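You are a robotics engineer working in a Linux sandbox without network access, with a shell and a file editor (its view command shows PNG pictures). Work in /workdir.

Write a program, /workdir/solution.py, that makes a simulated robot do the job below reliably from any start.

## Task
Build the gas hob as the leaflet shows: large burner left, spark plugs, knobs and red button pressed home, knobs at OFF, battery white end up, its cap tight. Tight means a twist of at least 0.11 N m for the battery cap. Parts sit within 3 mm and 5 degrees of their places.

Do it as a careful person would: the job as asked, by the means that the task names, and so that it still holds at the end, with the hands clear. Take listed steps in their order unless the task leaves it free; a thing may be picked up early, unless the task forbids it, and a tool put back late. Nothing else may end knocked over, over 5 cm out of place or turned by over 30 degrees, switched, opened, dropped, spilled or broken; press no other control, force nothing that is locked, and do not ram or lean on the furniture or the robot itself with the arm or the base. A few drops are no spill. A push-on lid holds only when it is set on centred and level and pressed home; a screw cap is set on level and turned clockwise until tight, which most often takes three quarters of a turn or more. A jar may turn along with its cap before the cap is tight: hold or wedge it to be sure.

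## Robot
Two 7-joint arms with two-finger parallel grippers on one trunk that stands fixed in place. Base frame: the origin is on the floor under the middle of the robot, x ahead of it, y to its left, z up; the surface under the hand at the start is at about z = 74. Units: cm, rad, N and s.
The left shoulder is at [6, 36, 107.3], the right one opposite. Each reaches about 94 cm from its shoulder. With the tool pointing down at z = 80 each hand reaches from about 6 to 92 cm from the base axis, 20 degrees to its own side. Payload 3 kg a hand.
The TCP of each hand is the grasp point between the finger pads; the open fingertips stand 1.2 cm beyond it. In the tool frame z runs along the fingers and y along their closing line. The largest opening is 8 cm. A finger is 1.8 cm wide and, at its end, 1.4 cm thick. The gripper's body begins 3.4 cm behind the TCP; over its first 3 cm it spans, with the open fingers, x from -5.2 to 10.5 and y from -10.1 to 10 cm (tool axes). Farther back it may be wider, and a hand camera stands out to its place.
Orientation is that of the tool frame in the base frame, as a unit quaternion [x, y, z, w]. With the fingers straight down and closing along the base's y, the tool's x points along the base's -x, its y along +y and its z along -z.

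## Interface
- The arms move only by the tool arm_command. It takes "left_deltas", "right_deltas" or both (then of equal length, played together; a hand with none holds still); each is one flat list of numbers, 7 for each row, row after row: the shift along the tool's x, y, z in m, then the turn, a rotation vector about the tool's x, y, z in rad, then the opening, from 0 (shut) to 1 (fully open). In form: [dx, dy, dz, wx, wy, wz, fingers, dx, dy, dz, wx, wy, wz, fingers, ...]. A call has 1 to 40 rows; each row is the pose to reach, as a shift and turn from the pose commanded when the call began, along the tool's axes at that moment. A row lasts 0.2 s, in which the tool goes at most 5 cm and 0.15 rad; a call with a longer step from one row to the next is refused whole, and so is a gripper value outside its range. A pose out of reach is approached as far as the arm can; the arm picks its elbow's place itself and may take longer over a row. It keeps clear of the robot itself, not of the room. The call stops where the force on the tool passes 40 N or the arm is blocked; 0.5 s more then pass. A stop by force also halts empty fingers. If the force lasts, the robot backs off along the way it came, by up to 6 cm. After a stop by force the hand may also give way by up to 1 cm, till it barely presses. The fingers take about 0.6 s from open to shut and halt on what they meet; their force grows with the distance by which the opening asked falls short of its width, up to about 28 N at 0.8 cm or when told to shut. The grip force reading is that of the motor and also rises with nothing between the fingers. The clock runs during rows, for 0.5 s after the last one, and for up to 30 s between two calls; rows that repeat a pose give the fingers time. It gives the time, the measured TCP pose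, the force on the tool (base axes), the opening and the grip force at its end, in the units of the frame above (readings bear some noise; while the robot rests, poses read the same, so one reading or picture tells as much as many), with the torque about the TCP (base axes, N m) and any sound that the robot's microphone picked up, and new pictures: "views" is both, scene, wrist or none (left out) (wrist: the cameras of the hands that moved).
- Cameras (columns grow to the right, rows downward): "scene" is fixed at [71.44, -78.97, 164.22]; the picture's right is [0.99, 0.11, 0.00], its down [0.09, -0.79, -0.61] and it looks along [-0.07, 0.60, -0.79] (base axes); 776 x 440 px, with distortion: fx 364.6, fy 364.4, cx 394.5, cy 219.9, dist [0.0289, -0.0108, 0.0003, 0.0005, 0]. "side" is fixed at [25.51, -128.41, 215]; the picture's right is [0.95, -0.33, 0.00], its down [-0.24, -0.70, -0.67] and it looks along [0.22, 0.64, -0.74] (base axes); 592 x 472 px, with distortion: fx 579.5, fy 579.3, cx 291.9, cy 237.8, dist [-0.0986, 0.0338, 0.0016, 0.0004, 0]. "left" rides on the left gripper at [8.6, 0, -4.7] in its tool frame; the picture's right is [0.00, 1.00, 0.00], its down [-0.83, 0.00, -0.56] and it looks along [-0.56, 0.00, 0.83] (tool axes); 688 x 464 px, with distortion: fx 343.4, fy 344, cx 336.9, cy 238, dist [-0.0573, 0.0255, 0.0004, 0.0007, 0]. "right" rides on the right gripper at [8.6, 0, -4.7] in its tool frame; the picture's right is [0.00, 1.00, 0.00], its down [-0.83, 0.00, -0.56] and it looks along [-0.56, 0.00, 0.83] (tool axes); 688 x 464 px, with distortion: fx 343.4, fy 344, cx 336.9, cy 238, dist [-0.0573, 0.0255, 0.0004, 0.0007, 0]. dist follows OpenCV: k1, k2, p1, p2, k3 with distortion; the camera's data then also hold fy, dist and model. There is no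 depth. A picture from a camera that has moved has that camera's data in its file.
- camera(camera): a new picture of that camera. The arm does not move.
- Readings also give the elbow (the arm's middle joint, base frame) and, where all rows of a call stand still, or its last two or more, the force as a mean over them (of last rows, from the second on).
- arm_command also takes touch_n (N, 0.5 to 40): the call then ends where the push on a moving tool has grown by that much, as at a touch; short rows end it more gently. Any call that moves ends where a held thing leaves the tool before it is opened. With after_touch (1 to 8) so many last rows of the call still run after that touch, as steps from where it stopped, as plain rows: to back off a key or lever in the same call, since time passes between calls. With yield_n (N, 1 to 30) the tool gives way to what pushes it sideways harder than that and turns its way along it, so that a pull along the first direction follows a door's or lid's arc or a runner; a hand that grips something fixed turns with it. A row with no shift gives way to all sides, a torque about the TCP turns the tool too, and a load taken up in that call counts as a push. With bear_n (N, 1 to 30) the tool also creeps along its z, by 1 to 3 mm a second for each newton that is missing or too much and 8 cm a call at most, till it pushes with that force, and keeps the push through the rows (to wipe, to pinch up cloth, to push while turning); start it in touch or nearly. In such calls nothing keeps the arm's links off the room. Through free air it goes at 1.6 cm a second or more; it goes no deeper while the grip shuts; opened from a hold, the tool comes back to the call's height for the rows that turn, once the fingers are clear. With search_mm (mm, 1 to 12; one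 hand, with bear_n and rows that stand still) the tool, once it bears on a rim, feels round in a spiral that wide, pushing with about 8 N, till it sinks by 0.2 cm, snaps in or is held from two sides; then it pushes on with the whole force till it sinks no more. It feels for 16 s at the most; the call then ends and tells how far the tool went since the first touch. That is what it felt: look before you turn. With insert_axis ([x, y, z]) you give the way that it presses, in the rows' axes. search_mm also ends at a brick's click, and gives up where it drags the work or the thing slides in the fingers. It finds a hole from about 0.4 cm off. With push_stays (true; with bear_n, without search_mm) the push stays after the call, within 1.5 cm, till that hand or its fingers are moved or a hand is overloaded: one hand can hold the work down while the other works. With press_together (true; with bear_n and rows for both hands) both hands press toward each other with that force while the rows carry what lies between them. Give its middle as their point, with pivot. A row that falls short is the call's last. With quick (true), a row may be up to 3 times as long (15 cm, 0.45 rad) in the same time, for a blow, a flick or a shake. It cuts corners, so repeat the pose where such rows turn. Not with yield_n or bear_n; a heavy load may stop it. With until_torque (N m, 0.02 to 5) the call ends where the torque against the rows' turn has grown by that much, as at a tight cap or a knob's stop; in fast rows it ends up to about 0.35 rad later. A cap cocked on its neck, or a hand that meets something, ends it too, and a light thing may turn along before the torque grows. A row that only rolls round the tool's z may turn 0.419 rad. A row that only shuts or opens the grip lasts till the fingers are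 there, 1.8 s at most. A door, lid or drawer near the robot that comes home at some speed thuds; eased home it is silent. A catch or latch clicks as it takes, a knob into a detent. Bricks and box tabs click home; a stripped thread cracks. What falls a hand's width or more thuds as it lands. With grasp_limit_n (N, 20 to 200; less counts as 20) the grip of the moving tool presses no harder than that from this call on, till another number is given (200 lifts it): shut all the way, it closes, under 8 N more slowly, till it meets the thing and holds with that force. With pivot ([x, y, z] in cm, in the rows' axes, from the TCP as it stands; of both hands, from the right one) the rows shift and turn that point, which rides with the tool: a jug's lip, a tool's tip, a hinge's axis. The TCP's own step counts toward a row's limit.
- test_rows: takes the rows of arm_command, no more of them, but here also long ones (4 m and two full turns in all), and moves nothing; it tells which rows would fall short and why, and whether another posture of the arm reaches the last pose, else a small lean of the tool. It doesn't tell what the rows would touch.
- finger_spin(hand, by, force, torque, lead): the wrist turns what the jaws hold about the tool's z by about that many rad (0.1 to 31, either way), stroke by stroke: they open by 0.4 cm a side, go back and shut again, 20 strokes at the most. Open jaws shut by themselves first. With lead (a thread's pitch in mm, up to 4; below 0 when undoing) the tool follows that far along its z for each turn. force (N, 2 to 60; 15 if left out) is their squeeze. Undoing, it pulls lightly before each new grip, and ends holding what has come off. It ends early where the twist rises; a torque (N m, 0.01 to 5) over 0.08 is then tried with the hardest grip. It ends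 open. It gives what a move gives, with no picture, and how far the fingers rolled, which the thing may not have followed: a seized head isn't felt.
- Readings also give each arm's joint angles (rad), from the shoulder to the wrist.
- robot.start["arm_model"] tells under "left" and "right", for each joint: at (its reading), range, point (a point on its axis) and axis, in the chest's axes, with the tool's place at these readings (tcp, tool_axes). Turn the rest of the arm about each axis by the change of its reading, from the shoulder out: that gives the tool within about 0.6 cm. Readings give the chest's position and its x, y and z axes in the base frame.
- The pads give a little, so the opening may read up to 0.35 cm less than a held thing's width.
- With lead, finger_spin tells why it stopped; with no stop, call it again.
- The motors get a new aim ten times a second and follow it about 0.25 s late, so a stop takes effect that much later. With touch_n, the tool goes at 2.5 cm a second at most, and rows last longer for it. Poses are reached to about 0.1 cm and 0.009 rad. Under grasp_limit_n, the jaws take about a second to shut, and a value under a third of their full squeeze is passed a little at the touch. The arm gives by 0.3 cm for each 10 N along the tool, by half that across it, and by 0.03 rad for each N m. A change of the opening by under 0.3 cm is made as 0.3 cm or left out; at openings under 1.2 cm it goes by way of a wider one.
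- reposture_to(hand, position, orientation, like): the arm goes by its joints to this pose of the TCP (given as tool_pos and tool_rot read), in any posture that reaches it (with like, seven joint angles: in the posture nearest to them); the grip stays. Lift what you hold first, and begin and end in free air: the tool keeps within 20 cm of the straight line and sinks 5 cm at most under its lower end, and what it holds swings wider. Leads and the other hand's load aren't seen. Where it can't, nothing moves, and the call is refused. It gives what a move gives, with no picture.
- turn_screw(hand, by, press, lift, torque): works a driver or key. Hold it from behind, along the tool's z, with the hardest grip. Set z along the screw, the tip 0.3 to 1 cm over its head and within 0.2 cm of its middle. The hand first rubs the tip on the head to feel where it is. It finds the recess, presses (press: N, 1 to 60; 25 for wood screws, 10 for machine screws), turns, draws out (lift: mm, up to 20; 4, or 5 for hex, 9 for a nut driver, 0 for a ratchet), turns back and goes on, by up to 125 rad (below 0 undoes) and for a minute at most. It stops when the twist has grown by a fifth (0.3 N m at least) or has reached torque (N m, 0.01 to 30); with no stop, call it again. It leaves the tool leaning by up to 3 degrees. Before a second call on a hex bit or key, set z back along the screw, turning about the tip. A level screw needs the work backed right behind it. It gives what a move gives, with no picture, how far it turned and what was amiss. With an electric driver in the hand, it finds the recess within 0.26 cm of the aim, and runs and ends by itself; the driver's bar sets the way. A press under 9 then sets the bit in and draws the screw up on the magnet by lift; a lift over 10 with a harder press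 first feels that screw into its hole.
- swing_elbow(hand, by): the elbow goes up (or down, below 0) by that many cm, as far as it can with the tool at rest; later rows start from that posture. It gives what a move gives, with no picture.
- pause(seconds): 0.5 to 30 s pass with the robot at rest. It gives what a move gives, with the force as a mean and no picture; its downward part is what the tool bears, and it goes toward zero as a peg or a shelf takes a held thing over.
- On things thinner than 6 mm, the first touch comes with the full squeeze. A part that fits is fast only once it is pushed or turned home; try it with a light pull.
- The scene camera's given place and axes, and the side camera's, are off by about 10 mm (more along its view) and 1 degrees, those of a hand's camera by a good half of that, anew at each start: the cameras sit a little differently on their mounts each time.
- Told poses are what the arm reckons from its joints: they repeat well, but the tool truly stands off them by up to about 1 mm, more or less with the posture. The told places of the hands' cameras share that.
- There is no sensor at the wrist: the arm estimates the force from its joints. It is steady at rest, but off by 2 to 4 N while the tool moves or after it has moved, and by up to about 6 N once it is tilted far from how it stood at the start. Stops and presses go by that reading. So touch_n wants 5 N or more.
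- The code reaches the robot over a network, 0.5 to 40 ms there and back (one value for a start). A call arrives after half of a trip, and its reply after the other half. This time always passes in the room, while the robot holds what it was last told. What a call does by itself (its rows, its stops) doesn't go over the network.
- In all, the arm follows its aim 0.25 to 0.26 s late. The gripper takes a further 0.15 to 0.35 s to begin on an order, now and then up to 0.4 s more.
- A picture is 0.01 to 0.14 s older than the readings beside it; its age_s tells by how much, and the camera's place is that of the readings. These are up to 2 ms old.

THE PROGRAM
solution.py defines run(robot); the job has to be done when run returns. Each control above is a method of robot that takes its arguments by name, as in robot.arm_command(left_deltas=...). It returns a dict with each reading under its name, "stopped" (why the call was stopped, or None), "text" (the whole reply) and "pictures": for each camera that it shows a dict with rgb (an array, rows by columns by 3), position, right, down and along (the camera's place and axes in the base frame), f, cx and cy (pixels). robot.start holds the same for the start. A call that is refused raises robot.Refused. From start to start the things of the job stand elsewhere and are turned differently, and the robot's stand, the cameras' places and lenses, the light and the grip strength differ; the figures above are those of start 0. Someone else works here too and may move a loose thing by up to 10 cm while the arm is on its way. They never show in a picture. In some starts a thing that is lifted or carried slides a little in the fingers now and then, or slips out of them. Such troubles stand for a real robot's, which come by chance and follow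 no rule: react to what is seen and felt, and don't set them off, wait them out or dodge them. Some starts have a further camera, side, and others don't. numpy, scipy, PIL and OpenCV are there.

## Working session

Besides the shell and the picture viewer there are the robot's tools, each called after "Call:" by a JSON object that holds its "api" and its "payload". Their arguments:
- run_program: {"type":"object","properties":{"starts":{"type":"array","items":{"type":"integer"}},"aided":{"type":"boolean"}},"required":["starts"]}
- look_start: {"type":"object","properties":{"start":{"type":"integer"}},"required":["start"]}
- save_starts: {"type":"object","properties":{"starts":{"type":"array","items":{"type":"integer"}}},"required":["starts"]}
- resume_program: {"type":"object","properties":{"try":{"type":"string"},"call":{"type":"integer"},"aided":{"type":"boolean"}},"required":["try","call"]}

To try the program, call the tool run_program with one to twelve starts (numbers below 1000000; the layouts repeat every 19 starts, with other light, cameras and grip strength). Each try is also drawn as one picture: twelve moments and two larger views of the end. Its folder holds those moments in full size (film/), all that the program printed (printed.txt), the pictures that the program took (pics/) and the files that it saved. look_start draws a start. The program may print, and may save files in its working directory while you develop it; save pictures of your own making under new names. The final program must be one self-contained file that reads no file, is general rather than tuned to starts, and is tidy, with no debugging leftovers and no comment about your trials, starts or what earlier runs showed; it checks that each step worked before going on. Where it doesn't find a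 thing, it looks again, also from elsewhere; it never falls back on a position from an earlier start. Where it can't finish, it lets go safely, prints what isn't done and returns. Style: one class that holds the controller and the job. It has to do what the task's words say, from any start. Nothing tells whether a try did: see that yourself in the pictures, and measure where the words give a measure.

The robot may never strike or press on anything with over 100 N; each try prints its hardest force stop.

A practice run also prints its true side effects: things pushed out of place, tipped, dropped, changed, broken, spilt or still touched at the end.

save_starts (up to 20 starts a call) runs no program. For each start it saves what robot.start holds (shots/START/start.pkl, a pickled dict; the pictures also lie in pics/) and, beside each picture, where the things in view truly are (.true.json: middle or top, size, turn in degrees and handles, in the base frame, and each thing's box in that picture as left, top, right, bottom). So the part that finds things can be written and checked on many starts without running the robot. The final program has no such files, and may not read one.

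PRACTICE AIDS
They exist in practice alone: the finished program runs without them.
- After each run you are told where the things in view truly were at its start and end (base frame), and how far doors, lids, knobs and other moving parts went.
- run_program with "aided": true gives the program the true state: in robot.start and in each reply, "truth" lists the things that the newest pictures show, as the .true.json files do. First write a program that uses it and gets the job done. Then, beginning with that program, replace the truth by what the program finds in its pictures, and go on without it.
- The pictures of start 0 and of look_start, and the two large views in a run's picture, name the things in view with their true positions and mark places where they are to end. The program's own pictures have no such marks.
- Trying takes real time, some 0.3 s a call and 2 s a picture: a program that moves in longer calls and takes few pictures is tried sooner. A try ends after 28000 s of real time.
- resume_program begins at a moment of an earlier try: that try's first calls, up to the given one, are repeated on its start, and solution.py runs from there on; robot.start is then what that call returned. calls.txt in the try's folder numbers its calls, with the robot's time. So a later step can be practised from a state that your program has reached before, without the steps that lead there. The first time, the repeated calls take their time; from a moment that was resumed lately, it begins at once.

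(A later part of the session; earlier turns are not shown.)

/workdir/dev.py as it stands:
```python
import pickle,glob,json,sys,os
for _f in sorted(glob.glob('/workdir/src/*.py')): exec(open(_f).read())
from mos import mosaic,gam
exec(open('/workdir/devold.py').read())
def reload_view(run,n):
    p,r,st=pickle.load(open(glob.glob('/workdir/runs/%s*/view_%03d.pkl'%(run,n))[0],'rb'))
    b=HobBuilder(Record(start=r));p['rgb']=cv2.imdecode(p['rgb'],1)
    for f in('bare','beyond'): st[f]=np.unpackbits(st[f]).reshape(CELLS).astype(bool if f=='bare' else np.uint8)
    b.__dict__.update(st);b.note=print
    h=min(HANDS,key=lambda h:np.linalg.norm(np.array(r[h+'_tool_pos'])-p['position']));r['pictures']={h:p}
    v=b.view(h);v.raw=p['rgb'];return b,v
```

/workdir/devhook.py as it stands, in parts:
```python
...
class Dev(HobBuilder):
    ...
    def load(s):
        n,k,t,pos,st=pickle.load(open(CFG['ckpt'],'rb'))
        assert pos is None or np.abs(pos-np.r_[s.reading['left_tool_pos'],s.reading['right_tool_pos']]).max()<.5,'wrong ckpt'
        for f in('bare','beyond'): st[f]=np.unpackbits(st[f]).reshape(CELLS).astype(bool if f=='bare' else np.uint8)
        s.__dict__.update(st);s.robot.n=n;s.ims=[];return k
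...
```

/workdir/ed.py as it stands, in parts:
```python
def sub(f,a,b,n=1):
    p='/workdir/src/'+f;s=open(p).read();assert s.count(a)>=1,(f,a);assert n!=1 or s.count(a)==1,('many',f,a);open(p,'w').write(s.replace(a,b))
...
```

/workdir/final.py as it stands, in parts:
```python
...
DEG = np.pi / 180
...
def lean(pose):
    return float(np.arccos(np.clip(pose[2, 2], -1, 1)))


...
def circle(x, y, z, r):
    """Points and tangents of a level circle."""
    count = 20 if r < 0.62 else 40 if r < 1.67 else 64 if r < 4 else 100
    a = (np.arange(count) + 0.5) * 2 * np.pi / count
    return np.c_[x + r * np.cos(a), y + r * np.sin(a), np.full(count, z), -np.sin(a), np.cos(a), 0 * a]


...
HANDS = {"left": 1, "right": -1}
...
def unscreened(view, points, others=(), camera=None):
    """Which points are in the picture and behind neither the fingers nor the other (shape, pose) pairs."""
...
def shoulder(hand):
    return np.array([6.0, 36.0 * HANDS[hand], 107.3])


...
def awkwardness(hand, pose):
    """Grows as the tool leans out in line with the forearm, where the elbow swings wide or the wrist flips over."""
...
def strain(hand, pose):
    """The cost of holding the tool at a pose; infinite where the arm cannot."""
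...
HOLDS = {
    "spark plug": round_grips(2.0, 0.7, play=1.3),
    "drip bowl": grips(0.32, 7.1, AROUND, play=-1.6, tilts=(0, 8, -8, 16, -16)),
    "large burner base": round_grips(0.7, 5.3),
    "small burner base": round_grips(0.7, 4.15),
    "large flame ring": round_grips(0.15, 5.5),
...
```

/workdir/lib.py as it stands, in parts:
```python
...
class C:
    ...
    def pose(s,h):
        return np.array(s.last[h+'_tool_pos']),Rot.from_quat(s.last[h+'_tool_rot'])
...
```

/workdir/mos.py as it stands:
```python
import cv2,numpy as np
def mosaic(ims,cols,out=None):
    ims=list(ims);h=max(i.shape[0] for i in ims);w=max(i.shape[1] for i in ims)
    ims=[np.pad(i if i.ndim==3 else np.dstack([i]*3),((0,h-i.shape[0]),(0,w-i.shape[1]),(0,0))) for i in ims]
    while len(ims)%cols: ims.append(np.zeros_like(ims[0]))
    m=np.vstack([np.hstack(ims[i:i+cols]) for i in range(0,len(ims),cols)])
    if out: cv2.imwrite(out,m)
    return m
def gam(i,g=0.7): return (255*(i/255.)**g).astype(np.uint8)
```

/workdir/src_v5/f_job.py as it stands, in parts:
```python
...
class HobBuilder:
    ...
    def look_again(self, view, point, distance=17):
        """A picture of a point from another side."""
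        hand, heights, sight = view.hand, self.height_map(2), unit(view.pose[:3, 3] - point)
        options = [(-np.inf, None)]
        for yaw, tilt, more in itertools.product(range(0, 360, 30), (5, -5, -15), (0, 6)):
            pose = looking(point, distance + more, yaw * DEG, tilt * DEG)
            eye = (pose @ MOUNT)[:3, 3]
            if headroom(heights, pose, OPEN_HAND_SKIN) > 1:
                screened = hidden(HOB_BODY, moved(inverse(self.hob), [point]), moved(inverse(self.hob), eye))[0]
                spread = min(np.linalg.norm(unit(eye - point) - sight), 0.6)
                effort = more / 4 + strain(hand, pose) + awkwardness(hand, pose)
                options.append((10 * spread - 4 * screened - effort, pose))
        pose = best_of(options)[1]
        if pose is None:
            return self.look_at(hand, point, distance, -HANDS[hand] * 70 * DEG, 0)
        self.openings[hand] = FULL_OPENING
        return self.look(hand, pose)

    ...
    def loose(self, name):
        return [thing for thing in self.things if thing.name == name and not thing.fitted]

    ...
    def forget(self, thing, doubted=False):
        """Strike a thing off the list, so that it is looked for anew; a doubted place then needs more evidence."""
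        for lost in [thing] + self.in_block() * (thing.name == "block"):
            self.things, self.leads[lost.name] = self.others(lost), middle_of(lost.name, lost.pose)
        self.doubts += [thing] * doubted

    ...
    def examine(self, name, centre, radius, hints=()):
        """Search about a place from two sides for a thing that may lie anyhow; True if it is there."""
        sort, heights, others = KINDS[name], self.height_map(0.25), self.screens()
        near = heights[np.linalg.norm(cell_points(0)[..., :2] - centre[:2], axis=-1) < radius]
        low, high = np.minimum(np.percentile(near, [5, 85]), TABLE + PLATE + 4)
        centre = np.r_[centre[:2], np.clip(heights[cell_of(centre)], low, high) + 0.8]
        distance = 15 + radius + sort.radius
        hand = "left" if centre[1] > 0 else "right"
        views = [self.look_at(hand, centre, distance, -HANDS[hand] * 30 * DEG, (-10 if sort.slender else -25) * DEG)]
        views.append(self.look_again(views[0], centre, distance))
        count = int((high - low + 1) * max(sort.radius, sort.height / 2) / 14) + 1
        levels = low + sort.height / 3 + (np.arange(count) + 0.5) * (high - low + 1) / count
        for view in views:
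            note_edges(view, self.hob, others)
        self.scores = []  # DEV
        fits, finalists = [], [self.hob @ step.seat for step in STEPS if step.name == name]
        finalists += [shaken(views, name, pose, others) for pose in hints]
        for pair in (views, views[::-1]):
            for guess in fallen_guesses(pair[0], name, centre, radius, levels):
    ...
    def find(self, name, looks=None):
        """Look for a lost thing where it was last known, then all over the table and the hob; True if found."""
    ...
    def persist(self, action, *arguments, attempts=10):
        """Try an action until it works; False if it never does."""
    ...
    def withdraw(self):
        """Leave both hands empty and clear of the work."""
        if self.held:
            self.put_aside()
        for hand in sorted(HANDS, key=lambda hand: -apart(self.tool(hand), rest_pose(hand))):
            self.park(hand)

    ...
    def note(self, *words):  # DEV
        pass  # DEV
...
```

Call:
{"api": "run_program", "payload": {"starts": [88,89,90,91,92,93,94,95,96,97,98,99]}}

```text
start 88: the program ran to its end; ended at 960 s after 490 calls; force stops 0; side effects: none; picture: runs/046_start88/film.png
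truly, at the start (base frame, cm): gas hob middle [58.6, 1.4, 78.2], turned -92.0 degrees; drip bowl middle [39.3, 27.7, 74.7], turned 5.0 degrees; large burner base middle [72.1, -37.8, 75.2], turned 30.0 degrees; large flame ring middle [33.0, 46.5, 74.5], turned 62.0 degrees; large burner cap middle [36.4, -52.1, 74.6], turned 22.0 degrees; pan support middle [59.1, 36.3, 76.7], turned -71.0 degrees; knob bezel middle [41.1, 12.5, 74.4], turned -100.0 degrees; drip bowl middle [42.6, -25.7, 74.7], turned -13.0 degrees; small burner base middle [72.3, 44.0, 75.2], turned 164.0 degrees; small flame ring middle [46.1, -55.4, 74.5], turned -69.0 degrees; small burner cap middle [48.9, 54.6, 74.6], turned -19.0 degrees; pan support middle [59.5, -27.9, 76.7], turned -93.0 degrees; knob bezel middle [31.3, -18.8, 74.4], turned 18.0 degrees; igniter battery middle [30.4, -4.1, 76.5], turned -9.0 degrees; spark plug middle [35.9, -3.0, 76.1], turned -84.0 degrees; hob knob middle [34.6, 16.9, 75.2], turned -97.0 degrees
truly, at the end (base frame, cm): gas hob middle [58.6, 1.4, 78.2], turned -92.0 degrees; drip bowl middle [60.5, 10.3, 80.9], turned -92.0 degrees; large burner base middle [60.6, 10.2, 81.6], turned 73.0 degrees; large flame ring middle [60.5, 10.2, 82.9], turned 14.0 degrees; large burner cap middle [60.6, 10.3, 83.5], turned 95.0 degrees; pan support middle [60.5, 10.1, 82.9], turned -92.0 degrees; knob bezel middle [50.2, 10.5, 80.6], turned -103.0 degrees; drip bowl middle [59.9, -7.4, 80.9], turned -92.0 degrees; small burner base middle [59.9, -7.4, 81.6], turned 131.0 degrees; small flame ring middle [59.8, -7.4, 82.9], turned -11.0 degrees; small burner cap middle [59.8, -7.4, 83.5], turned -127.0 degrees; pan support middle [59.8, -7.4, 82.9],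 turned -92.0 degrees; knob bezel middle [49.4, -7.1, 80.6], turned 31.0 degrees; igniter battery middle [49.8, 1.8, 78.9], turned 48.0 degrees; spark plug middle [64.2, 10.0, 81.9], turned -61.0 degrees; hob knob middle [50.1, 10.6, 82.3], turned -92.0 degrees
Setback: the small burner cap was missed
Setback: the pan support slipped out of the fingers
The hob is built.

start 89: the program ran to its end; ended at 767 s after 415 calls; force stops 1, the hardest at 40 N; side effects: none; picture: runs/046_start89/film.png
truly, at the start (base frame, cm): gas hob middle [71.5, -9.6, 78.2], turned -90.0 degrees; drip bowl middle [50.8, 15.4, 74.7], turned 77.0 degrees; large burner base middle [67.5, -52.4, 75.2], turned 62.0 degrees; large flame ring middle [89.8, 31.9, 74.5], turned -144.0 degrees; large burner cap middle [53.7, -51.6, 74.6], turned -175.0 degrees; pan support middle [67.8, 25.5, 76.7], turned 9.0 degrees; knob bezel middle [85.5, 24.0, 74.4], turned 91.0 degrees; drip bowl middle [56.9, -39.5, 74.7], turned -13.0 degrees; small burner base middle [56.8, 39.9, 75.2], turned 96.0 degrees; small flame ring middle [53.5, -61.9, 74.5], turned 168.0 degrees; small burner cap middle [74.3, 43.8, 74.6], turned -115.0 degrees; pan support middle [77.0, -38.2, 76.7], turned -80.0 degrees; knob bezel middle [51.1, -26.8, 74.4], turned 34.0 degrees; igniter battery middle [56.4, -5.3, 76.5], turned -165.0 degrees; spark plug middle [49.4, -10.7, 76.1], turned -89.0 degrees; hob knob middle [51.6, 3.3, 75.2], turned -89.0 degrees
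truly, at the end (base frame, cm): gas hob middle [71.5, -9.6, 78.2], turned -90.0 degrees; drip bowl middle [73.1, -18.4, 80.9], turned -90.0 degrees; large burner base middle [73.2, -0.7, 81.6], turned 107.0 degrees; large flame ring middle [73.2, -0.8, 82.9], turned -130.0 degrees; large burner cap middle [73.2, -0.8, 83.5], turned -130.0 degrees; pan support middle [73.1, -0.8, 82.9], turned 0.0 degrees; knob bezel middle [62.7, -18.4, 80.6], turned 92.0 degrees; drip bowl middle [73.2, -0.8, 80.9], turned -90.0 degrees; small burner base middle [73.0, -18.4, 81.6], turned -101.0 degrees; small flame ring middle [73.0, -18.4, 82.9], turned -147.0 degrees; small burner cap middle [73.0, -18.4, 83.5], turned 125.0 degrees; pan support middle [73.0, -18.4, 82.9], turned -90.0 degrees; knob bezel middle [62.8, -0.7, 80.6], turned 49.0 degrees; igniter battery middle [62.6, -9.5, 78.9], turned -165.0 degrees; spark plug middle [76.8, -0.8, 81.9], turned -75.0 degrees; hob knob middle [62.7, -0.7, 82.3], turned -91.0 degrees
The hob is built.

start 90: the program ran to its end; ended at 768 s after 418 calls; force stops 0; side effects: none; picture: runs/046_start90/film.png
truly, at the start (base frame, cm): gas hob middle [61.4, -9.2, 78.2], turned -89.0 degrees; drip bowl middle [53.4, 24.1, 74.7], turned -95.0 degrees; large burner base middle [86.0, -50.1, 75.2], turned 179.0 degrees; large flame ring middle [59.8, 45.2, 74.5], turned 39.0 degrees; large burner cap middle [49.6, -55.2, 74.6], turned -7.0 degrees; pan support middle [70.5, 20.8, 76.7], turned -89.0 degrees; knob bezel middle [38.3, 14.1, 74.4], turned -60.0 degrees; drip bowl middle [46.7, -37.0, 74.7], turned -12.0 degrees; small burner base middle [87.3, 24.1, 75.2], turned -45.0 degrees; small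 flame ring middle [64.4, -56.7, 74.5], turned 128.0 degrees; small burner cap middle [50.6, 35.7, 74.6], turned 52.0 degrees; pan support middle [66.5, -39.1, 76.7], turned -125.0 degrees; knob bezel middle [45.9, -20.2, 74.4], turned -93.0 degrees; igniter battery middle [39.9, -14.4, 76.5], turned 97.0 degrees; spark plug middle [45.0, -6.3, 76.1], turned -88.0 degrees; hob knob middle [42.4, 5.0, 75.2], turned -142.0 degrees
truly, at the end (base frame, cm): gas hob middle [61.4, -9.2, 78.2], turned -89.0 degrees; drip bowl middle [62.9, -0.4, 80.9], turned -89.0 degrees; large burner base middle [62.9, -0.3, 81.6], turned -135.0 degrees; large flame ring middle [62.9, -0.3, 82.9], turned -6.0 degrees; large burner cap middle [62.9, -0.3, 83.5], turned 54.0 degrees; pan support middle [62.9, -0.3, 82.9], turned -89.0 degrees; knob bezel middle [52.5, -0.4, 80.6], turned -60.0 degrees; drip bowl middle [63.1, -18.0, 80.9], turned -89.0 degrees; small burner base middle [63.1, -18.0, 81.6], turned -74.0 degrees; small flame ring middle [63.1, -18.0, 82.9], turned 159.0 degrees; small burner cap middle [63.1, -17.9, 83.5], turned 113.0 degrees; pan support middle [63.0, -17.9, 82.9], turned -89.0 degrees; knob bezel middle [52.7, -18.1, 80.6], turned -93.0 degrees; igniter battery middle [52.5, -9.3, 78.9], turned 158.0 degrees; spark plug middle [66.6, -0.3, 81.9], turned -90.0 degrees; hob knob middle [52.7, -18.1, 82.3], turned -90.0 degrees
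The hob is built.

start 91: the program ran to its end; ended at 1034 s after 511 calls; force stops 0; side effects: none; picture: runs/046_start91/film.png
truly, at the start (base frame, cm): gas hob middle [64.6, 0.1, 78.2], turned -90.0 degrees; drip bowl middle [45.6, 27.9, 74.7], turned 36.0 degrees; large burner base middle [58.0, -50.1, 75.2], turned -85.0 degrees; large flame ring middle [57.2, 57.9, 74.5], turned 103.0 degrees; large burner cap middle [46.6, -44.5, 74.6], turned -113.0 degrees; pan support middle [69.0, 30.7, 76.7], turned -178.0 degrees; knob bezel middle [37.7, 41.6, 74.4], turned 117.0 degrees; drip bowl middle [46.1, -31.4, 74.7], turned -35.0 degrees; small burner base middle [68.3, 45.1, 75.2], turned -58.0 degrees; small flame ring middle [48.4, -54.4, 74.5], turned -142.0 degrees; small burner cap middle [46.7, 48.0, 74.6], turned -107.0 degrees; pan support middle [68.1, -34.9, 76.7], turned 19.0 degrees; knob bezel middle [36.8, -12.1, 74.4], turned 157.0 degrees; igniter battery middle [43.4, -10.6, 76.5], turned -43.0 degrees; hob knob middle [37.1, 12.0, 75.2], turned -7.0 degrees; hob knob middle [49.3, -13.7, 75.2], turned -3.0 degrees
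truly, at the end (base frame, cm): gas hob middle [64.6, 0.2, 78.2], turned -90.0 degrees; drip bowl middle [66.2, 9.0, 80.9], turned -90.0 degrees; large burner base middle [66.3, 9.0, 81.6], turned -20.0 degrees; large flame ring middle [66.3, 9.1, 82.9], turned 40.0 degrees; large burner cap middle [66.3, 9.0, 83.5], turned -70.0 degrees; pan support middle [66.2, 9.0, 82.9], turned -180.0 degrees; knob bezel middle [55.9, -8.6, 80.6], turned -77.0 degrees; drip bowl middle [66.2, -8.6, 80.9], turned -90.0 degrees; small burner base middle [66.2, -8.7, 81.6], turned -126.0 degrees; small flame ring middle [66.2, -8.7, 82.9], turned -83.0 degrees; small burner cap middle [66.2, -8.6, 83.5], turned -152.0 degrees; pan support middle [66.2, -8.6, 82.9], turned 0.0 degrees; knob bezel middle [55.8, 8.9, 80.6], turned 138.0 degrees; igniter battery middle [55.8, 0.2, 78.9], turned -73.0 degrees; spark plug middle [69.9, -8.7, 81.9], turned -105.0 degrees; hob knob middle [55.8, 9.0, 82.3], turned -91.0 degrees
Setback: the large burner cap slipped out of the fingers
Setback: the large burner cap slipped out of the fingers
Setback: the bezel slipped out of the fingers
The hob is built.

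start 92: the program ran to its end; ended at 802 s after 426 calls; force stops 0; side effects: none; picture: runs/046_start92/film.png
truly, at the start (base frame, cm): gas hob middle [62.4, 0.3, 78.2], turned -94.0 degrees; drip bowl middle [48.6, 29.9, 74.7], turned -89.0 degrees; large burner base middle [62.9, -48.4, 75.2], turned -143.0 degrees; large flame ring middle [41.9, 49.9, 74.5], turned -94.0 degrees; large burner cap middle [49.0, -47.4, 74.6], turned -64.0 degrees; pan support middle [60.2, 51.5, 76.7], turned -4.0 degrees; knob bezel middle [60.0, 32.6, 74.4], turned 56.0 degrees; drip bowl middle [36.7, -29.1, 74.7], turned -123.0 degrees; small burner base middle [81.9, 39.9, 75.2], turned 124.0 degrees; small flame ring middle [53.3, -36.4, 74.5], turned -147.0 degrees; small burner cap middle [45.2, 42.7, 74.6], turned -86.0 degrees; pan support middle [71.5, -31.8, 76.7], turned -156.0 degrees; knob bezel middle [49.0, -25.1, 74.4], turned -146.0 degrees; igniter battery middle [45.9, 9.4, 76.5], turned 147.0 degrees; spark plug middle [40.5, 3.6, 76.1], turned -90.0 degrees; hob knob middle [44.9, 19.0, 75.2], turned -134.0 degrees
truly, at the end (base frame, cm): gas hob middle [62.4, 0.3, 78.2], turned -94.0 degrees; drip bowl middle [64.7, 8.9, 80.9], turned -94.0 degrees; large burner base middle [64.7, 9.0, 81.6], turned -102.0 degrees; large flame ring middle [64.7, 8.9, 82.9], turned -98.0 degrees; large burner cap middle [64.7, 9.0, 83.5], turned -8.0 degrees; pan support middle [64.6, 9.0, 82.9], turned -4.0 degrees; knob bezel middle [54.3, 9.7, 80.6], turned -7.0 degrees; drip bowl middle [63.4, -8.7, 80.9], turned -94.0 degrees; small burner base middle [63.4, -8.6, 81.6], turned 89.0 degrees; small flame ring middle [63.4,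 -8.6, 82.9], turned -122.0 degrees; small burner cap middle [63.4, -8.7, 83.5], turned -135.0 degrees; pan support middle [63.3, -8.6, 82.9], turned 176.0 degrees; knob bezel middle [53.0, -7.8, 80.6], turned -176.0 degrees; igniter battery middle [53.6, 0.9, 78.9], turned 172.0 degrees; spark plug middle [68.3, 8.7, 81.9], turned -64.0 degrees; hob knob middle [54.3, 9.7, 82.3], turned -93.0 degrees
The hob is built.

start 93: the program ran to its end; ended at 933 s after 475 calls; force stops 0; side effects: none; picture: runs/046_start93/film.png
truly, at the start (base frame, cm): gas hob middle [65.7, -5.0, 78.2], turned -90.0 degrees; drip bowl middle [50.5, 21.8, 74.7], turned -105.0 degrees; large burner base middle [61.3, -57.8, 75.2], turned -146.0 degrees; large flame ring middle [69.8, 47.8, 74.5], turned 31.0 degrees; large burner cap middle [50.1, -57.5, 74.6], turned -128.0 degrees; pan support middle [67.7, 24.7, 76.7], turned -85.0 degrees; knob bezel middle [45.7, 35.2, 74.4], turned -81.0 degrees; drip bowl middle [48.2, -34.9, 74.7], turned -138.0 degrees; small burner base middle [54.6, 35.6, 75.2], turned 50.0 degrees; small flame ring middle [88.6, -45.2, 74.5], turned -171.0 degrees; small burner cap middle [49.5, 45.6, 74.6], turned -150.0 degrees; pan support middle [71.5, -34.2, 76.7], turned -55.0 degrees; knob bezel middle [48.9, -15.7, 74.4], turned 90.0 degrees; igniter battery middle [40.2, -3.0, 76.5], turned -117.0 degrees; spark plug middle [48.6, 6.0, 76.1], turned -79.0 degrees; hob knob middle [45.0, -7.0, 75.2], turned 5.0 degrees
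truly, at the end (base frame, cm): gas hob middle [65.7, -5.0, 78.2], turned -90.0 degrees; drip bowl middle [67.3, 3.8, 80.9], turned -89.0 degrees; large burner base middle [67.3, 3.8, 81.6], turned -85.0 degrees; large flame ring middle [67.4, 3.8, 82.9], turned -14.0 degrees; large burner cap middle [67.3, 3.8, 83.5], turned -69.0 degrees; pan support middle [67.3, 3.8, 82.9], turned -90.0 degrees; knob bezel middle [56.9, -13.9, 80.6], turned 114.0 degrees; drip bowl middle [67.4, -13.8, 80.9], turned -90.0 degrees; small burner base middle [67.3, -13.8, 81.6], turned 95.0 degrees; small flame ring middle [67.3, -13.8, 82.9], turned 174.0 degrees; small burner cap middle [67.3, -13.8, 83.5], turned -106.0 degrees; pan support middle [67.3, -13.8, 82.9], turned -90.0 degrees; knob bezel middle [56.9, 3.8, 80.6], turned 75.0 degrees; igniter battery middle [56.8, -5.0, 78.9], turned -162.0 degrees; spark plug middle [71.0, 3.8, 81.9], turned -75.0 degrees; hob knob middle [56.9, -13.8, 82.3], turned -90.0 degrees
The hob is built.

start 94: the program ran to its end; ended at 822 s after 434 calls; force stops 1, the hardest at 40 N; side effects: none; picture: runs/046_start94/film.png
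truly, at the start (base frame, cm): gas hob middle [61.2, -10.9, 78.2], turned -94.0 degrees; drip bowl middle [48.9, 21.8, 74.7], turned -99.0 degrees; large burner base middle [76.5, -55.0, 75.2], turned 67.0 degrees; large flame ring middle [59.0, 39.6, 74.5], turned 109.0 degrees; large burner cap middle [55.4, -51.3, 74.6], turned 108.0 degrees; pan support middle [75.3, 21.0, 76.7], turned -86.0 degrees; knob bezel middle [37.5, 18.6, 74.4], turned -80.0 degrees; drip bowl middle [43.8, -36.9, 74.7], turned -2.0 degrees; small burner base middle [61.9, 15.9, 75.2], turned -151.0 degrees; small flame ring middle [43.2, -62.6, 74.5], turned -87.0 degrees; small burner cap middle [48.8, 35.1, 74.6], turned 56.0 degrees; pan support middle [68.5, -40.4, 76.7], turned -91.0 degrees; knob bezel middle [40.5, -4.7, 74.4], turned 2.0 degrees; igniter battery middle [40.9, -16.0, 76.9], turned -100.0 degrees; spark plug middle [41.5, -12.5, 76.1], turned -100.0 degrees; hob knob middle [39.5, 6.2, 75.2], turned -27.0 degrees
truly, at the end (base frame, cm): gas hob middle [61.2, -10.9, 78.2], turned -94.0 degrees; drip bowl middle [63.4, -2.2, 80.9], turned -94.0 degrees; large burner base middle [63.4, -2.2, 81.6], turned 108.0 degrees; large flame ring middle [63.4, -2.3, 82.9], turned 75.0 degrees; large burner cap middle [63.4, -2.2, 83.5], turned 150.0 degrees; pan support middle [63.4, -2.3, 82.9], turned -94.0 degrees; knob bezel middle [53.1, -1.5, 80.6], turned -130.0 degrees; drip bowl middle [62.1, -19.8, 80.9], turned -94.0 degrees; small burner base middle [62.1, -19.8, 81.6], turned -109.0 degrees; small flame ring middle [62.1, -19.8, 82.9], turned -46.0 degrees; small burner cap middle [62.2, -19.8, 83.5], turned -98.0 degrees; pan support middle [62.1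, -19.8, 82.9], turned -94.0 degrees; knob bezel middle [51.8, -19.1, 80.6], turned -3.0 degrees; igniter battery middle [52.4, -10.3, 78.9], turned -47.0 degrees; spark plug middle [65.8, -20.1, 81.9], turned -123.0 degrees; hob knob middle [53.0, -1.5, 82.3], turned -95.0 degrees
Setback: the drip bowl was missed
The hob is built.

start 95: the program ran to its end; ended at 962 s after 482 calls; force stops 1, the hardest at 40 N; side effects: none; picture: runs/046_start95/film.png
truly, at the start (base frame, cm): gas hob middle [78.9, -4.2, 78.2], turned -87.0 degrees; drip bowl middle [53.1, 20.8, 74.7], turned -58.0 degrees; large burner base middle [83.6, -50.7, 75.2], turned -83.0 degrees; large flame ring middle [86.8, 47.2, 74.5], turned -146.0 degrees; large burner cap middle [70.6, -36.1, 74.6], turned 159.0 degrees; pan support middle [75.6, 23.8, 76.7], turned 1.0 degrees; knob bezel middle [59.7, 34.2, 74.4], turned 85.0 degrees; drip bowl middle [57.4, -35.5, 74.7], turned 111.0 degrees; small burner base middle [65.2, 46.7, 75.2], turned 95.0 degrees; small flame ring middle [61.6, -57.3, 74.5], turned 30.0 degrees; small burner cap middle [78.4, 38.2, 74.6], turned -104.0 degrees; pan support middle [84.3, -36.8, 76.7], turned -79.0 degrees; knob bezel middle [58.6, -21.5, 74.4], turned -116.0 degrees; igniter battery middle [48.4, -1.8, 76.5], turned -154.0 degrees; spark plug middle [54.0, -3.3, 76.1], turned -74.0 degrees; hob knob middle [52.6, 6.8, 75.2], turned -98.0 degrees
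truly, at the end (base frame, cm): gas hob middle [78.9, -4.2, 78.2], turned -87.0 degrees; drip bowl middle [80.1, 4.7, 80.9], turned -86.0 degrees; large burner base middle [80.1, 4.7, 81.6], turned -56.0 degrees; large flame ring middle [80.0, 4.7, 82.9], turned 172.0 degrees; large burner cap middle [80.1, 4.7, 83.5], turned -108.0 degrees; pan support middle [80.1, 4.6, 82.9], turned 3.0 degrees; knob bezel middle [70.7, -13.6, 80.6], turned 148.0 degrees; drip bowl middle [81.1, -12.9, 80.9], turned -87.0 degrees; small burner base middle [81.1, -12.9, 81.6], turned 52.0 degrees; small flame ring middle [81.0, -12.9, 82.9], turned 107.0 degrees; small burner cap middle [81.1, -12.9, 83.5], turned -131.0 degrees; pan support middle [81.0, -12.9, 82.9], turned -87.0 degrees; knob bezel middle [69.6, 4.1, 80.6], turned -82.0 degrees; igniter battery middle [70.1, -4.7, 78.9], turned 166.0 degrees; spark plug middle [84.7, -12.7, 81.9], turned -27.0 degrees; hob knob middle [69.7, 4.1, 82.3], turned -87.0 degrees
Setback: the large burner base slipped out of the fingers
The hob is built.

start 96: the program ran to its end; ended at 867 s after 451 calls; force stops 0; side effects: none; picture: runs/046_start96/film.png
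truly, at the start (base frame, cm): gas hob middle [68.8, -1.0, 78.2], turned -95.0 degrees; drip bowl middle [55.5, 28.9, 74.7], turned -91.0 degrees; large burner base middle [85.9, -52.9, 75.2], turned -134.0 degrees; large flame ring middle [76.1, 45.2, 74.5], turned 129.0 degrees; large burner cap middle [57.7, -49.1, 74.6], turned 70.0 degrees; pan support middle [78.5, 29.0, 76.7], turned 169.0 degrees; knob bezel middle [48.1, 39.6, 74.4], turned 13.0 degrees; drip bowl middle [60.0, -28.8, 74.7], turned 97.0 degrees; small burner base middle [62.3, 50.3, 75.2], turned -37.0 degrees; small flame ring middle [67.4, -44.3, 74.5], turned 15.0 degrees; small burner cap middle [62.6, 42.9, 74.6], turned -4.0 degrees; pan support middle [83.0, -35.7, 76.7], turned 152.0 degrees; knob bezel middle [48.0, -22.0, 74.4], turned 12.0 degrees; igniter battery middle [44.7, 7.3, 76.5], turned 122.0 degrees; spark plug middle [49.4, 3.1, 76.1], turned -89.0 degrees; hob knob middle [48.7, 18.3, 75.2], turned 30.0 degrees
truly, at the end (base frame, cm): gas hob middle [68.8, -1.0, 78.2], turned -95.0 degrees; drip bowl middle [71.1, 7.6, 80.9], turned -94.0 degrees; large burner base middle [71.1, 7.6, 81.6], turned -79.0 degrees; large flame ring middle [71.1, 7.6, 82.9], turned 124.0 degrees; large burner cap middle [71.0, 7.6, 83.5], turned 125.0 degrees; pan support middle [71.1, 7.7, 82.9], turned 175.0 degrees; knob bezel middle [59.4, -9.1, 80.6], turned 99.0 degrees; drip bowl middle [69.8, -9.9, 80.9], turned -95.0 degrees; small burner base middle [69.8, -9.9, 81.6], turned -101.0 degrees; small flame ring middle [69.7, -9.9, 82.9], turned 55.0 degrees; small burner cap middle [69.7, -9.9, 83.5], turned 7.0 degrees; pan support middle [69.7, -9.9, 82.9], turned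 175.0 degrees; knob bezel middle [60.8, 8.5, 80.6], turned 22.0 degrees; igniter battery middle [60.0, -0.3, 78.9], turned 147.0 degrees; spark plug middle [74.8, 7.3, 81.9], turned -65.0 degrees; hob knob middle [60.7, 8.4, 82.3], turned -95.0 degrees
The hob is built.

start 97: the program ran to its end; ended at 943 s after 470 calls; force stops 0; side effects: none; picture: runs/046_start97/film.png
truly, at the start (base frame, cm): gas hob middle [64.1, 4.2, 78.2], turned -84.0 degrees; drip bowl middle [49.7, 30.9, 74.7], turned 3.0 degrees; large burner base middle [61.0, -39.0, 75.2], turned 172.0 degrees; large flame ring middle [74.1, 45.8, 74.5], turned -144.0 degrees; large burner cap middle [49.7, -45.3, 74.6], turned 151.0 degrees; pan support middle [65.5, 32.6, 76.7], turned -93.0 degrees; knob bezel middle [46.6, -11.1, 74.4], turned 98.0 degrees; drip bowl middle [42.9, -26.5, 74.7], turned -127.0 degrees; small burner base middle [80.3, 32.5, 75.2], turned 147.0 degrees; small flame ring middle [79.1, -36.5, 74.5], turned -132.0 degrees; small burner cap middle [61.6, 60.9, 74.6], turned -157.0 degrees; pan support middle [65.8, -24.1, 76.7], turned -92.0 degrees; knob bezel middle [40.6, -8.3, 74.4], turned 179.0 degrees; igniter battery middle [40.1, 16.7, 76.5], turned -61.0 degrees; spark plug middle [46.7, 8.3, 76.1], turned -90.0 degrees; hob knob middle [41.1, 8.2, 75.2], turned 113.0 degrees
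truly, at the end (base frame, cm): gas hob middle [64.1, 4.2, 78.2], turned -84.0 degrees; drip bowl middle [66.7, -4.4, 80.9], turned -83.0 degrees; large burner base middle [64.8, 13.1, 81.6], turned -151.0 degrees; large flame ring middle [64.8, 13.1, 82.9], turned 177.0 degrees; large burner cap middle [64.8, 13.1, 83.5], turned -157.0 degrees; pan support middle [64.7, 13.1, 82.9], turned -84.0 degrees; knob bezel middle [56.4, -5.5, 80.6], turned 118.0 degrees; drip bowl middle [64.7, 13.0, 80.9], turned -83.0 degrees; small burner base middle [66.8, -4.4, 81.6], turned 138.0 degrees; small flame ring middle [66.8, -4.4, 82.9], turned -108.0 degrees; small burner cap middle [66.8, -4.4, 83.5], turned 134.0 degrees; pan support middle [66.7, -4.4, 82.9], turned -84.0 degrees; knob bezel middle [54.5, 11.9, 80.6], turned 170.0 degrees; igniter battery middle [55.3, 3.2, 78.9], turned -115.0 degrees; spark plug middle [68.4, 13.5, 81.9], turned -84.0 degrees; hob knob middle [56.4, -5.5, 82.3], turned -83.0 degrees
Setback: the small flame ring slipped out of the fingers
Setback: the pan support slipped out of the fingers
Setback: the pan support slipped out of the fingers
The hob is built.

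start 98: the program ran to its end; ended at 3664 s after 850 calls; force stops 0; side effects: none; picture: runs/046_start98/film.png
truly, at the start (base frame, cm): gas hob middle [72.1, -15.4, 78.2], turned -81.0 degrees; drip bowl middle [53.3, 17.9, 74.7], turned 174.0 degrees; large burner base middle [79.1, -59.2, 75.2], turned -159.0 degrees; large flame ring middle [64.7, 34.4, 74.5], turned 91.0 degrees; large burner cap middle [59.2, -55.7, 74.6], turned -104.0 degrees; pan support middle [74.2, 19.0, 76.7], turned -99.0 degrees; knob bezel middle [51.0, 5.3, 74.4], turned -171.0 degrees; drip bowl middle [54.3, -43.1, 74.7], turned 3.0 degrees; small burner base middle [80.8, 35.6, 75.2], turned 50.0 degrees; small flame ring middle [88.0, -57.5, 74.5], turned 92.0 degrees; small burner cap middle [55.3, 32.8, 74.6], turned 50.0 degrees; pan support middle [73.3, -44.7, 76.7], turned -94.0 degrees; knob bezel middle [51.3, -68.5, 74.4], turned -150.0 degrees; igniter battery middle [50.7, -15.6, 76.5], turned -177.0 degrees; spark plug middle [54.2, -3.7, 76.1], turned -96.0 degrees; hob knob middle [46.0, -6.5, 75.2], turned -10.0 degrees
truly, at the end (base frame, cm): gas hob middle [72.1, -15.4, 78.2], turned -81.0 degrees; drip bowl middle [75.0, -23.9, 80.9], turned -81.0 degrees; large burner base middle [72.4, -6.5, 81.6], turned -120.0 degrees; large flame ring middle [72.3, -6.5, 82.9], turned 115.0 degrees; large burner cap middle [59.2, -55.7, 74.6], turned -104.0 degrees; pan support middle [74.2, 19.0, 76.7], turned -99.0 degrees; knob bezel middle [51.0, 5.3, 74.4], turned -171.0 degrees; drip bowl middle [72.4, -6.5, 80.9], turned -81.0 degrees; small burner base middle [75.1, -23.9, 81.6], turned -1.0 degrees; small flame ring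 middle [95.0, -59.9, 74.5], turned 96.0 degrees; small burner cap middle [55.3, 32.8, 74.6], turned 50.0 degrees; pan support middle [73.3, -44.7, 76.7], turned -94.0 degrees; knob bezel middle [51.3, -68.5, 74.4], turned -150.0 degrees; igniter battery middle [50.7, -15.6, 76.5], turned -177.0 degrees; spark plug middle [78.7, -23.3, 81.9], turned -111.0 degrees; hob knob middle [46.0, -6.5, 75.2], turned -10.0 degrees
Setback: the small flame ring was missed
Setback: the small flame ring was not found
Setback: the small flame ring was not found
Setback: the small flame ring was not found
Setback: the small flame ring was not found
Setback: the small flame ring was not found
Setback: the small flame ring was not found
Setback: the small flame ring was not found
Setback: the small flame ring was not found
Setback: the small flame ring was not found
Not fitted: small flame ring, large burner cap, small burner cap, pan support, pan support, bezel, bezel, knob, knob, battery, battery cap, red button

start 99: the program ran to its end; ended at 889 s after 464 calls; force stops 0; side effects: none; picture: runs/046_start99/film.png
truly, at the start (base frame, cm): gas hob middle [57.1, -9.5, 78.2], turned -88.0 degrees; drip bowl middle [44.9, 20.2, 74.7], turned -18.0 degrees; large burner base middle [59.1, -59.4, 75.2], turned -25.0 degrees; large flame ring middle [71.5, 42.6, 74.5], turned -78.0 degrees; large burner cap middle [48.5, -63.7, 74.6], turned -33.0 degrees; pan support middle [63.2, 19.7, 76.7], turned -77.0 degrees; knob bezel middle [38.3, 39.3, 74.4], turned 172.0 degrees; drip bowl middle [47.8, -44.6, 74.7], turned -1.0 degrees; small burner base middle [50.5, 38.8, 75.2], turned -126.0 degrees; small flame ring middle [67.6, -59.0, 74.5],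 turned 133.0 degrees; small burner cap middle [62.7, 35.9, 74.6], turned 86.0 degrees; pan support middle [66.4, -40.9, 76.7], turned 171.0 degrees; knob bezel middle [46.3, -33.9, 74.4], turned -25.0 degrees; igniter battery middle [35.6, -17.3, 76.5], turned 113.0 degrees; spark plug middle [40.9, -6.7, 76.1], turned -88.0 degrees; hob knob middle [40.9, 6.5, 75.2], turned -6.0 degrees
truly, at the end (base frame, cm): gas hob middle [57.1, -9.5, 78.2], turned -88.0 degrees; drip bowl middle [58.3, -0.7, 80.9], turned -88.0 degrees; large burner base middle [58.4, -0.5, 81.6], turned 52.0 degrees; large flame ring middle [58.4, -0.6, 82.9], turned -106.0 degrees; large burner cap middle [58.4, -0.5, 83.5], turned 29.0 degrees; pan support middle [58.4, -0.6, 82.9], turned -88.0 degrees; knob bezel middle [48.0, -1.0, 80.6], turned 15.0 degrees; drip bowl middle [59.0, -18.2, 80.9], turned -88.0 degrees; small burner base middle [59.0, -18.2, 81.6], turned -164.0 degrees; small flame ring middle [59.0, -18.2, 82.9], turned 165.0 degrees; small burner cap middle [59.1, -18.3, 83.5], turned 74.0 degrees; pan support middle [59.0, -18.2, 82.9], turned -178.0 degrees; knob bezel middle [48.6, -18.6, 80.6], turned -53.0 degrees; igniter battery middle [48.2, -9.8, 78.9], turned 175.0 degrees; spark plug middle [62.0, -0.5, 81.9], turned -88.0 degrees; hob knob middle [48.6, -18.6, 82.3], turned -88.0 degrees
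Setback: the hand met something at the small burner base
The hob is built.
```

```bash
cd /workdir; d=runs/046_start98; ls $d/pics/*.png | sed 's/.*\///' | sort -n | tr '\n' ' ' | cut -c1-1500; echo; python3 - <<'E'
import glob,json,os
fs=sorted(glob.glob('/workdir/runs/046_start98/pics/*.json'),key=lambda f:int(os.path.basename(f).split('_')[0]))
for f in fs[40:62]:
    p=json.load(open(f));print(os.path.basename(f),[round(x,1) for x in p['position']],[round(x,2) for x in p['along']])
E
```

```text
000_left.png 000_right.png 000_scene.png 000_side.png 002_right.png 005_right.png 007_right.png 010_right.png 012_right.png 015_right.png 017_right.png 021_right.png 025_right.png 027_right.png 032_left.png 035_left.png 037_left.png 040_left.png 042_left.png 045_left.png 048_left.png 051_left.png 053_left.png 059_right.png 068_right.png 077_right.png 080_right.png 087_right.png 097_right.png 100_right.png 107_right.png 114_right.png 116_right.png 125_right.png 130_right.png 132_right.png 140_right.png 145_right.png 149_left.png 160_left.png 164_right.png 172_right.png 177_right.png 182_left.png 191_left.png 197_left.png 203_right.png 210_right.png 213_right.png 215_right.png 217_right.png 220_right.png 222_right.png 225_right.png 227_right.png 229_right.png 231_right.png 235_left.png 238_left.png 240_left.png 244_right.png 246_right.png 249_right.png 251_right.png 254_right.png 256_right.png 259_right.png 261_right.png 264_right.png 266_right.png 269_right.png 271_right.png 274_right.png 276_right.png 278_right.png 283_left.png 285_left.png 287_left.png 292_left.png 297_right.png 299_right.png 301_right.png 304_right.png 306_right.png 308_right.png 310_right.png 312_right.png 314_right.png 320_left.png 322_left.png 324_left.png 328_right.png 330_right.png 333_right.png 335_right.png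 337_right.png 339_right.png 342_right.png 344_right.png 346_right.png 348_right.png 351_right.png 353_right.png 355_right.png 357_right.png 359_right.png 365_left.png 367_left.png 369_left.png 374

164_right.json [50.3, 12.0, 89.7] [0.4, 0.4, -0.83]
172_right.json [66.5, -25.1, 89.7] [0.56, 0.08, -0.83]
177_right.json [66.4, -25.2, 94.9] [0.55, 0.09, -0.83]
182_left.json [58.2, 41.0, 87.7] [0.49, -0.49, -0.72]
191_left.json [63.7, -2.9, 88.5] [0.65, -0.25, -0.71]
197_left.json [63.6, -3.1, 94.8] [0.65, -0.25, -0.71]
203_right.json [91.2, -61.1, 93.1] [-0.05, 0.05, -1.0]
210_right.json [61.4, -15.0, 107.4] [0.41, -0.0, -0.91]
213_right.json [65.0, -57.6, 104.9] [0.24, 0.0, -0.97]
215_right.json [68.2, -61.4, 94.4] [0.14, 0.08, -0.99]
217_right.json [79.0, -64.5, 91.2] [0.19, 0.53, -0.83]
220_right.json [69.6, -59.4, 98.7] [0.14, 0.08, -0.99]
222_right.json [78.5, -41.1, 98.3] [0.32, -0.55, -0.78]
225_right.json [77.0, -69.2, 108.0] [0.05, 0.32, -0.95]
227_right.json [42.8, -25.1, 108.8] [0.25, 0.0, -0.97]
229_right.json [49.0, -53.1, 109.0] [0.25, -0.0, -0.97]
231_right.json [64.9, -57.0, 108.8] [0.25, -0.0, -0.97]
235_left.json [43.0, -5.1, 108.8] [0.25, 0.0, -0.97]
238_left.json [48.9, 23.0, 109.0] [0.24, -0.0, -0.97]
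240_left.json [68.0, 26.9, 108.9] [0.25, 0.0, -0.97]
244_right.json [65.1, -30.1, 105.9] [0.14, 0.08, -0.99]
246_right.json [54.9, -20.2, 100.5] [0.55, -0.32, -0.77]
```

```bash
cd /workdir && python3 - <<'E'
from dev import *
d='runs/046_start98/pics/'
I=[cv2.resize(gam(cv2.imread(d+f+'.png'),.7),None,fx=.7,fy=.7) for f in('203_right','213_right','217_right','225_right','231_right','000_side')]
I[-1]=cv2.resize(I[-1],I[0].shape[1::-1])
mosaic(I,3,'v/a.png')
E
sed -n 200,212p runs/046_start98/calls.txt
```

```text
200 444.5 s arm_command
201 444.7 s test_rows
202 447.0 s arm_command
203 448.3 s test_rows
204 451.4 s arm_command
205 451.5 s test_rows
206 454.6 s arm_command
207 454.8 s test_rows
208 458.4 s arm_command
209 488.4 s test_rows
210 491.9 s arm_command
211 492.1 s test_rows
212 495.6 s arm_command
```

View /workdir/v/a.png

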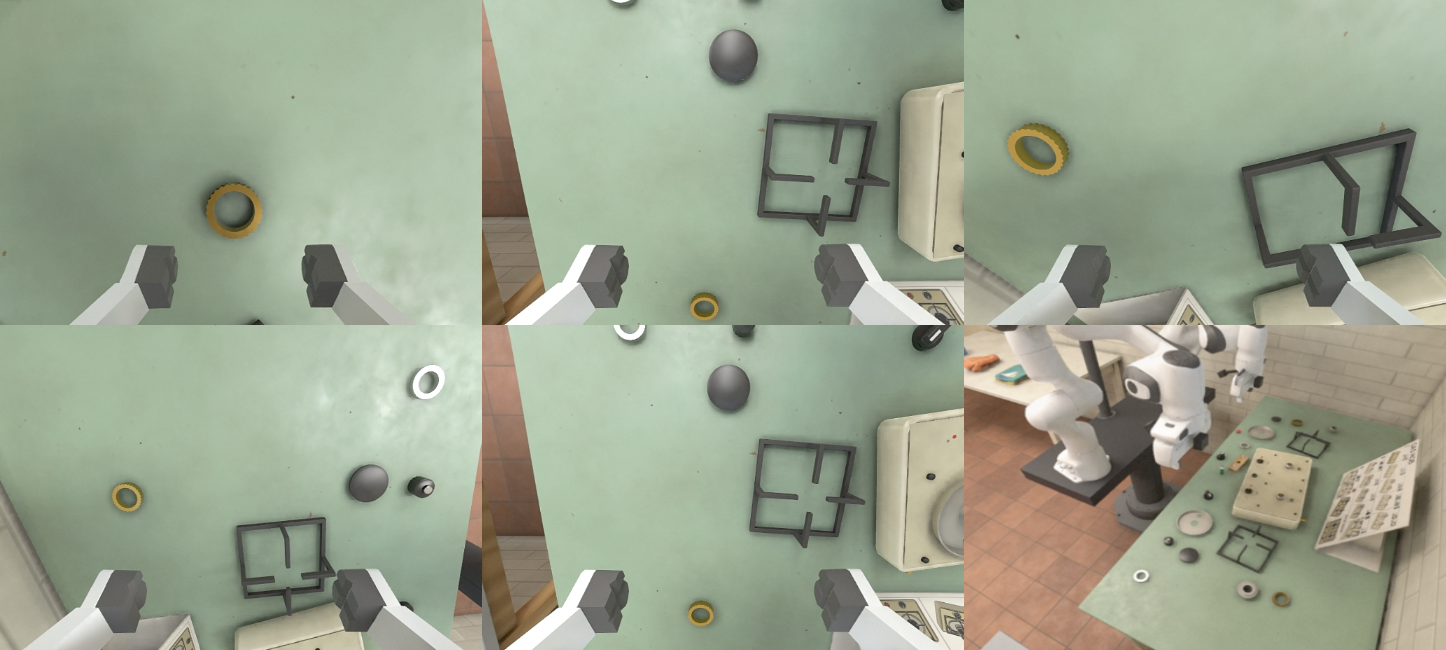

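```bash
cd /workdir && sed -n 176,200p runs/046_start98/calls.txt | tr '\n' ';'; cat runs/046_start98/pics/203_right.json | tr -d ' \n' | cut -c1-600; echo; ls runs/046_start98/film | tr '\n' ' '
```

```text
176 341.4 s arm_command;177 342.9 s test_rows;178 346.5 s arm_command;179 347.9 s test_rows;180 350.2 s arm_command;181 350.4 s test_rows;182 353.6 s arm_command;183 378.6 s test_rows;184 381.7 s arm_command;185 381.9 s test_rows;186 386.3 s arm_command;187 416.3 s test_rows;188 421.4 s arm_command;189 423.0 s test_rows;190 426.7 s arm_command;191 426.8 s test_rows;192 429.6 s arm_command;193 429.7 s test_rows;194 431.6 s arm_command;195 434.6 s test_rows;196 437.7 s arm_command;197 437.8 s test_rows;198 441.5 s arm_command;199 441.7 s test_rows;200 444.5 s arm_command;{"position":[91.23,-61.15,93.14],"right":[-0.711,-0.7032,0.001],"down":[-0.7013,0.7094,0.0702],"along":[-0.0501,0.0493,-0.9975],"f":343.4,"cx":336.9,"cy":238.0,"fy":344.0,"dist":[-0.0573,0.0255,0.0004,0.0007,0],"model":"radial","age_s":0.027}

00_0s.png 01_53s.png 02_145s.png 03_233s.png 04_379s.png 05_848s.png 06_1112s.png 07_1565s.png 08_1969s.png 09_2461s.png 10_3371s.png 11_3664s.png 
```

```bash
cd /workdir && sed -n 160,176p runs/046_start98/calls.txt | tr '\n' ';'
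```

```text
160 311.8 s arm_command;161 313.1 s arm_command;162 313.8 s arm_command;163 315.1 s arm_command;164 316.7 s arm_command;165 317.4 s test_rows;166 321.5 s arm_command;167 323.0 s swing_elbow;168 323.1 s test_rows;169 328.6 s arm_command;170 329.9 s arm_command;171 331.3 s arm_command;172 333.0 s arm_command;173 334.5 s arm_command;174 336.6 s arm_command;175 336.7 s test_rows;176 341.4 s arm_command;
```

```bash
cd /workdir && cat > solution.py <<'E'
def run(robot):
    def ring(r):
        T = r.get('truth') or []
        T = T.get('things', []) if isinstance(T, dict) else T
        return [(t['name'], t['centre']) for t in T if 'small flame' in t['name']]
    print(robot.start['right_tool_pos'], robot.start['right_opening'], robot.start['right_ft_force'])
    print('before closing', ring(robot.camera(camera='right')), ring(robot.camera(camera='scene')))
    r = robot.arm_command(right_deltas=[0.0] * 14, views='both')
    print('after closing', r['right_opening'], ring(r))
E
```

```text
(no output)
```

Call:
{"api": "resume_program", "payload": {"try": "046_start98", "call": 171, "aided": true}}

```text
start 98: the program ran to its end; ended at 333 s after 3 calls; force stops 0; side effects: none; picture: runs/047_start98/film.png
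truly, at the start (base frame, cm): gas hob middle [72.1, -15.4, 78.2], turned -81.0 degrees; drip bowl middle [53.3, 17.9, 74.7], turned 174.0 degrees; large burner base middle [79.1, -59.2, 75.2], turned -159.0 degrees; large flame ring middle [64.7, 34.4, 74.5], turned 91.0 degrees; large burner cap middle [59.2, -55.7, 74.6], turned -104.0 degrees; pan support middle [74.2, 19.0, 76.7], turned -99.0 degrees; knob bezel middle [51.0, 5.3, 74.4], turned -171.0 degrees; drip bowl middle [54.3, -43.1, 74.7], turned 3.0 degrees; small burner base middle [80.8, 35.6, 75.2], turned 50.0 degrees; small flame ring middle [88.0, -57.5, 74.5], turned 92.0 degrees; small burner cap middle [55.3, 32.8, 74.6], turned 50.0 degrees; pan support middle [73.3, -44.7, 76.7], turned -94.0 degrees; knob bezel middle [51.3, -68.5, 74.4], turned -150.0 degrees; igniter battery middle [50.7, -15.6, 76.5], turned -177.0 degrees; spark plug middle [54.2, -3.7, 76.1], turned -96.0 degrees; hob knob middle [46.0, -6.5, 75.2], turned -10.0 degrees
truly, at the end (base frame, cm): gas hob middle [72.1, -15.4, 78.2], turned -81.0 degrees; drip bowl middle [75.0, -23.9, 80.9], turned -81.0 degrees; large burner base middle [72.4, -6.5, 81.6], turned -120.0 degrees; large flame ring middle [72.3, -6.5, 82.9], turned 115.0 degrees; large burner cap middle [59.2, -55.7, 74.6], turned -104.0 degrees; pan support middle [74.2, 19.0, 76.7], turned -99.0 degrees; knob bezel middle [51.0, 5.3, 74.4], turned -171.0 degrees; drip bowl middle [72.4, -6.5, 80.9], turned -81.0 degrees; small burner base middle [75.1, -23.9, 81.6], turned -1.0 degrees; small flame ring middle [95.0, -59.9, 74.5], turned 96.0 degrees; small burner cap middle [55.3, 32.8, 74.6], turned 50.0 degrees; pan support middle [73.3,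 -44.7, 76.7], turned -94.0 degrees; knob bezel middle [51.3, -68.5, 74.4], turned -150.0 degrees; igniter battery middle [50.7, -15.6, 76.5], turned -177.0 degrees; spark plug middle [78.7, -23.3, 81.9], turned -111.0 degrees; hob knob middle [46.0, -6.5, 75.2], turned -10.0 degrees
[87.81, -57.31, 75.61] 5.29 [-1.1, 1.0, 0.0]
before closing [('small flame ring', [95.0, -59.9, 74.5])] [('small flame ring', [95.0, -59.9, 74.5])]
after closing 0.0 [('small flame ring', [95.0, -59.9, 74.5])]
```

```bash
cd /workdir && cp final_v3.py solution.py; ls runs | tail -2
```

```text
046_start99
047_start98
```

```bash
cd /workdir && python3 - <<'E'
from ed import *
sub('f_job.py','''itertools.product(range(0, 360, 30), (5, -5, -15), (0, 6)):''','''itertools.product(range(0, 360, 30), (5, -5, -15, 20, -35), (0, 6)):''')
sub('f_job.py','''                effort = more / 4 + strain(hand, pose) + awkwardness(hand, pose)
''','''                effort = more / 4 + 3 * (abs(tilt) > 15) + strain(hand, pose) + awkwardness(hand, pose)
''')
sub('f_job.py','''        views.append(self.look_again(views[0], centre, distance))
        count =''','''        if not unscreened(views[0], circle(*centre, 2.5)[:, :3]).all():
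            views = [self.look_again(views[0], centre, distance)]
        views.append(self.look_again(views[0], centre, distance))
        count =''')
E
cat > x_far.py <<'E'
b.persist(b.get_bearings,attempts=1)
far=sorted([t for t in b.things if t.name in HOLDS],key=lambda t:-min(np.hypot(*(t.pose[:2,3]-shoulder(h)[:2])) for h in HANDS))[:2]
for t in far:
    b.forget(t);b.leads[t.name]=b.leads[t.name]-[6,0,0];b.note('FORGOT',t.name,t.pose[:3,3].round(1));t0=time.time()
    ok=b.find(t.name,looks=2)
    print(t.name,t.pose[:3,3].round(2),ok,[(o.pose[:3,3].round(2),round(lean(o.pose)/DEG)) for o in b.loose(t.name)],round(time.time()-t0),'s')
    if not ok: b.things.append(t)
b.withdraw()
E
echo '{"early":"x_far.py"}' > cfg.json; python3 build.py devhook.py
```

```text
(no output)
```

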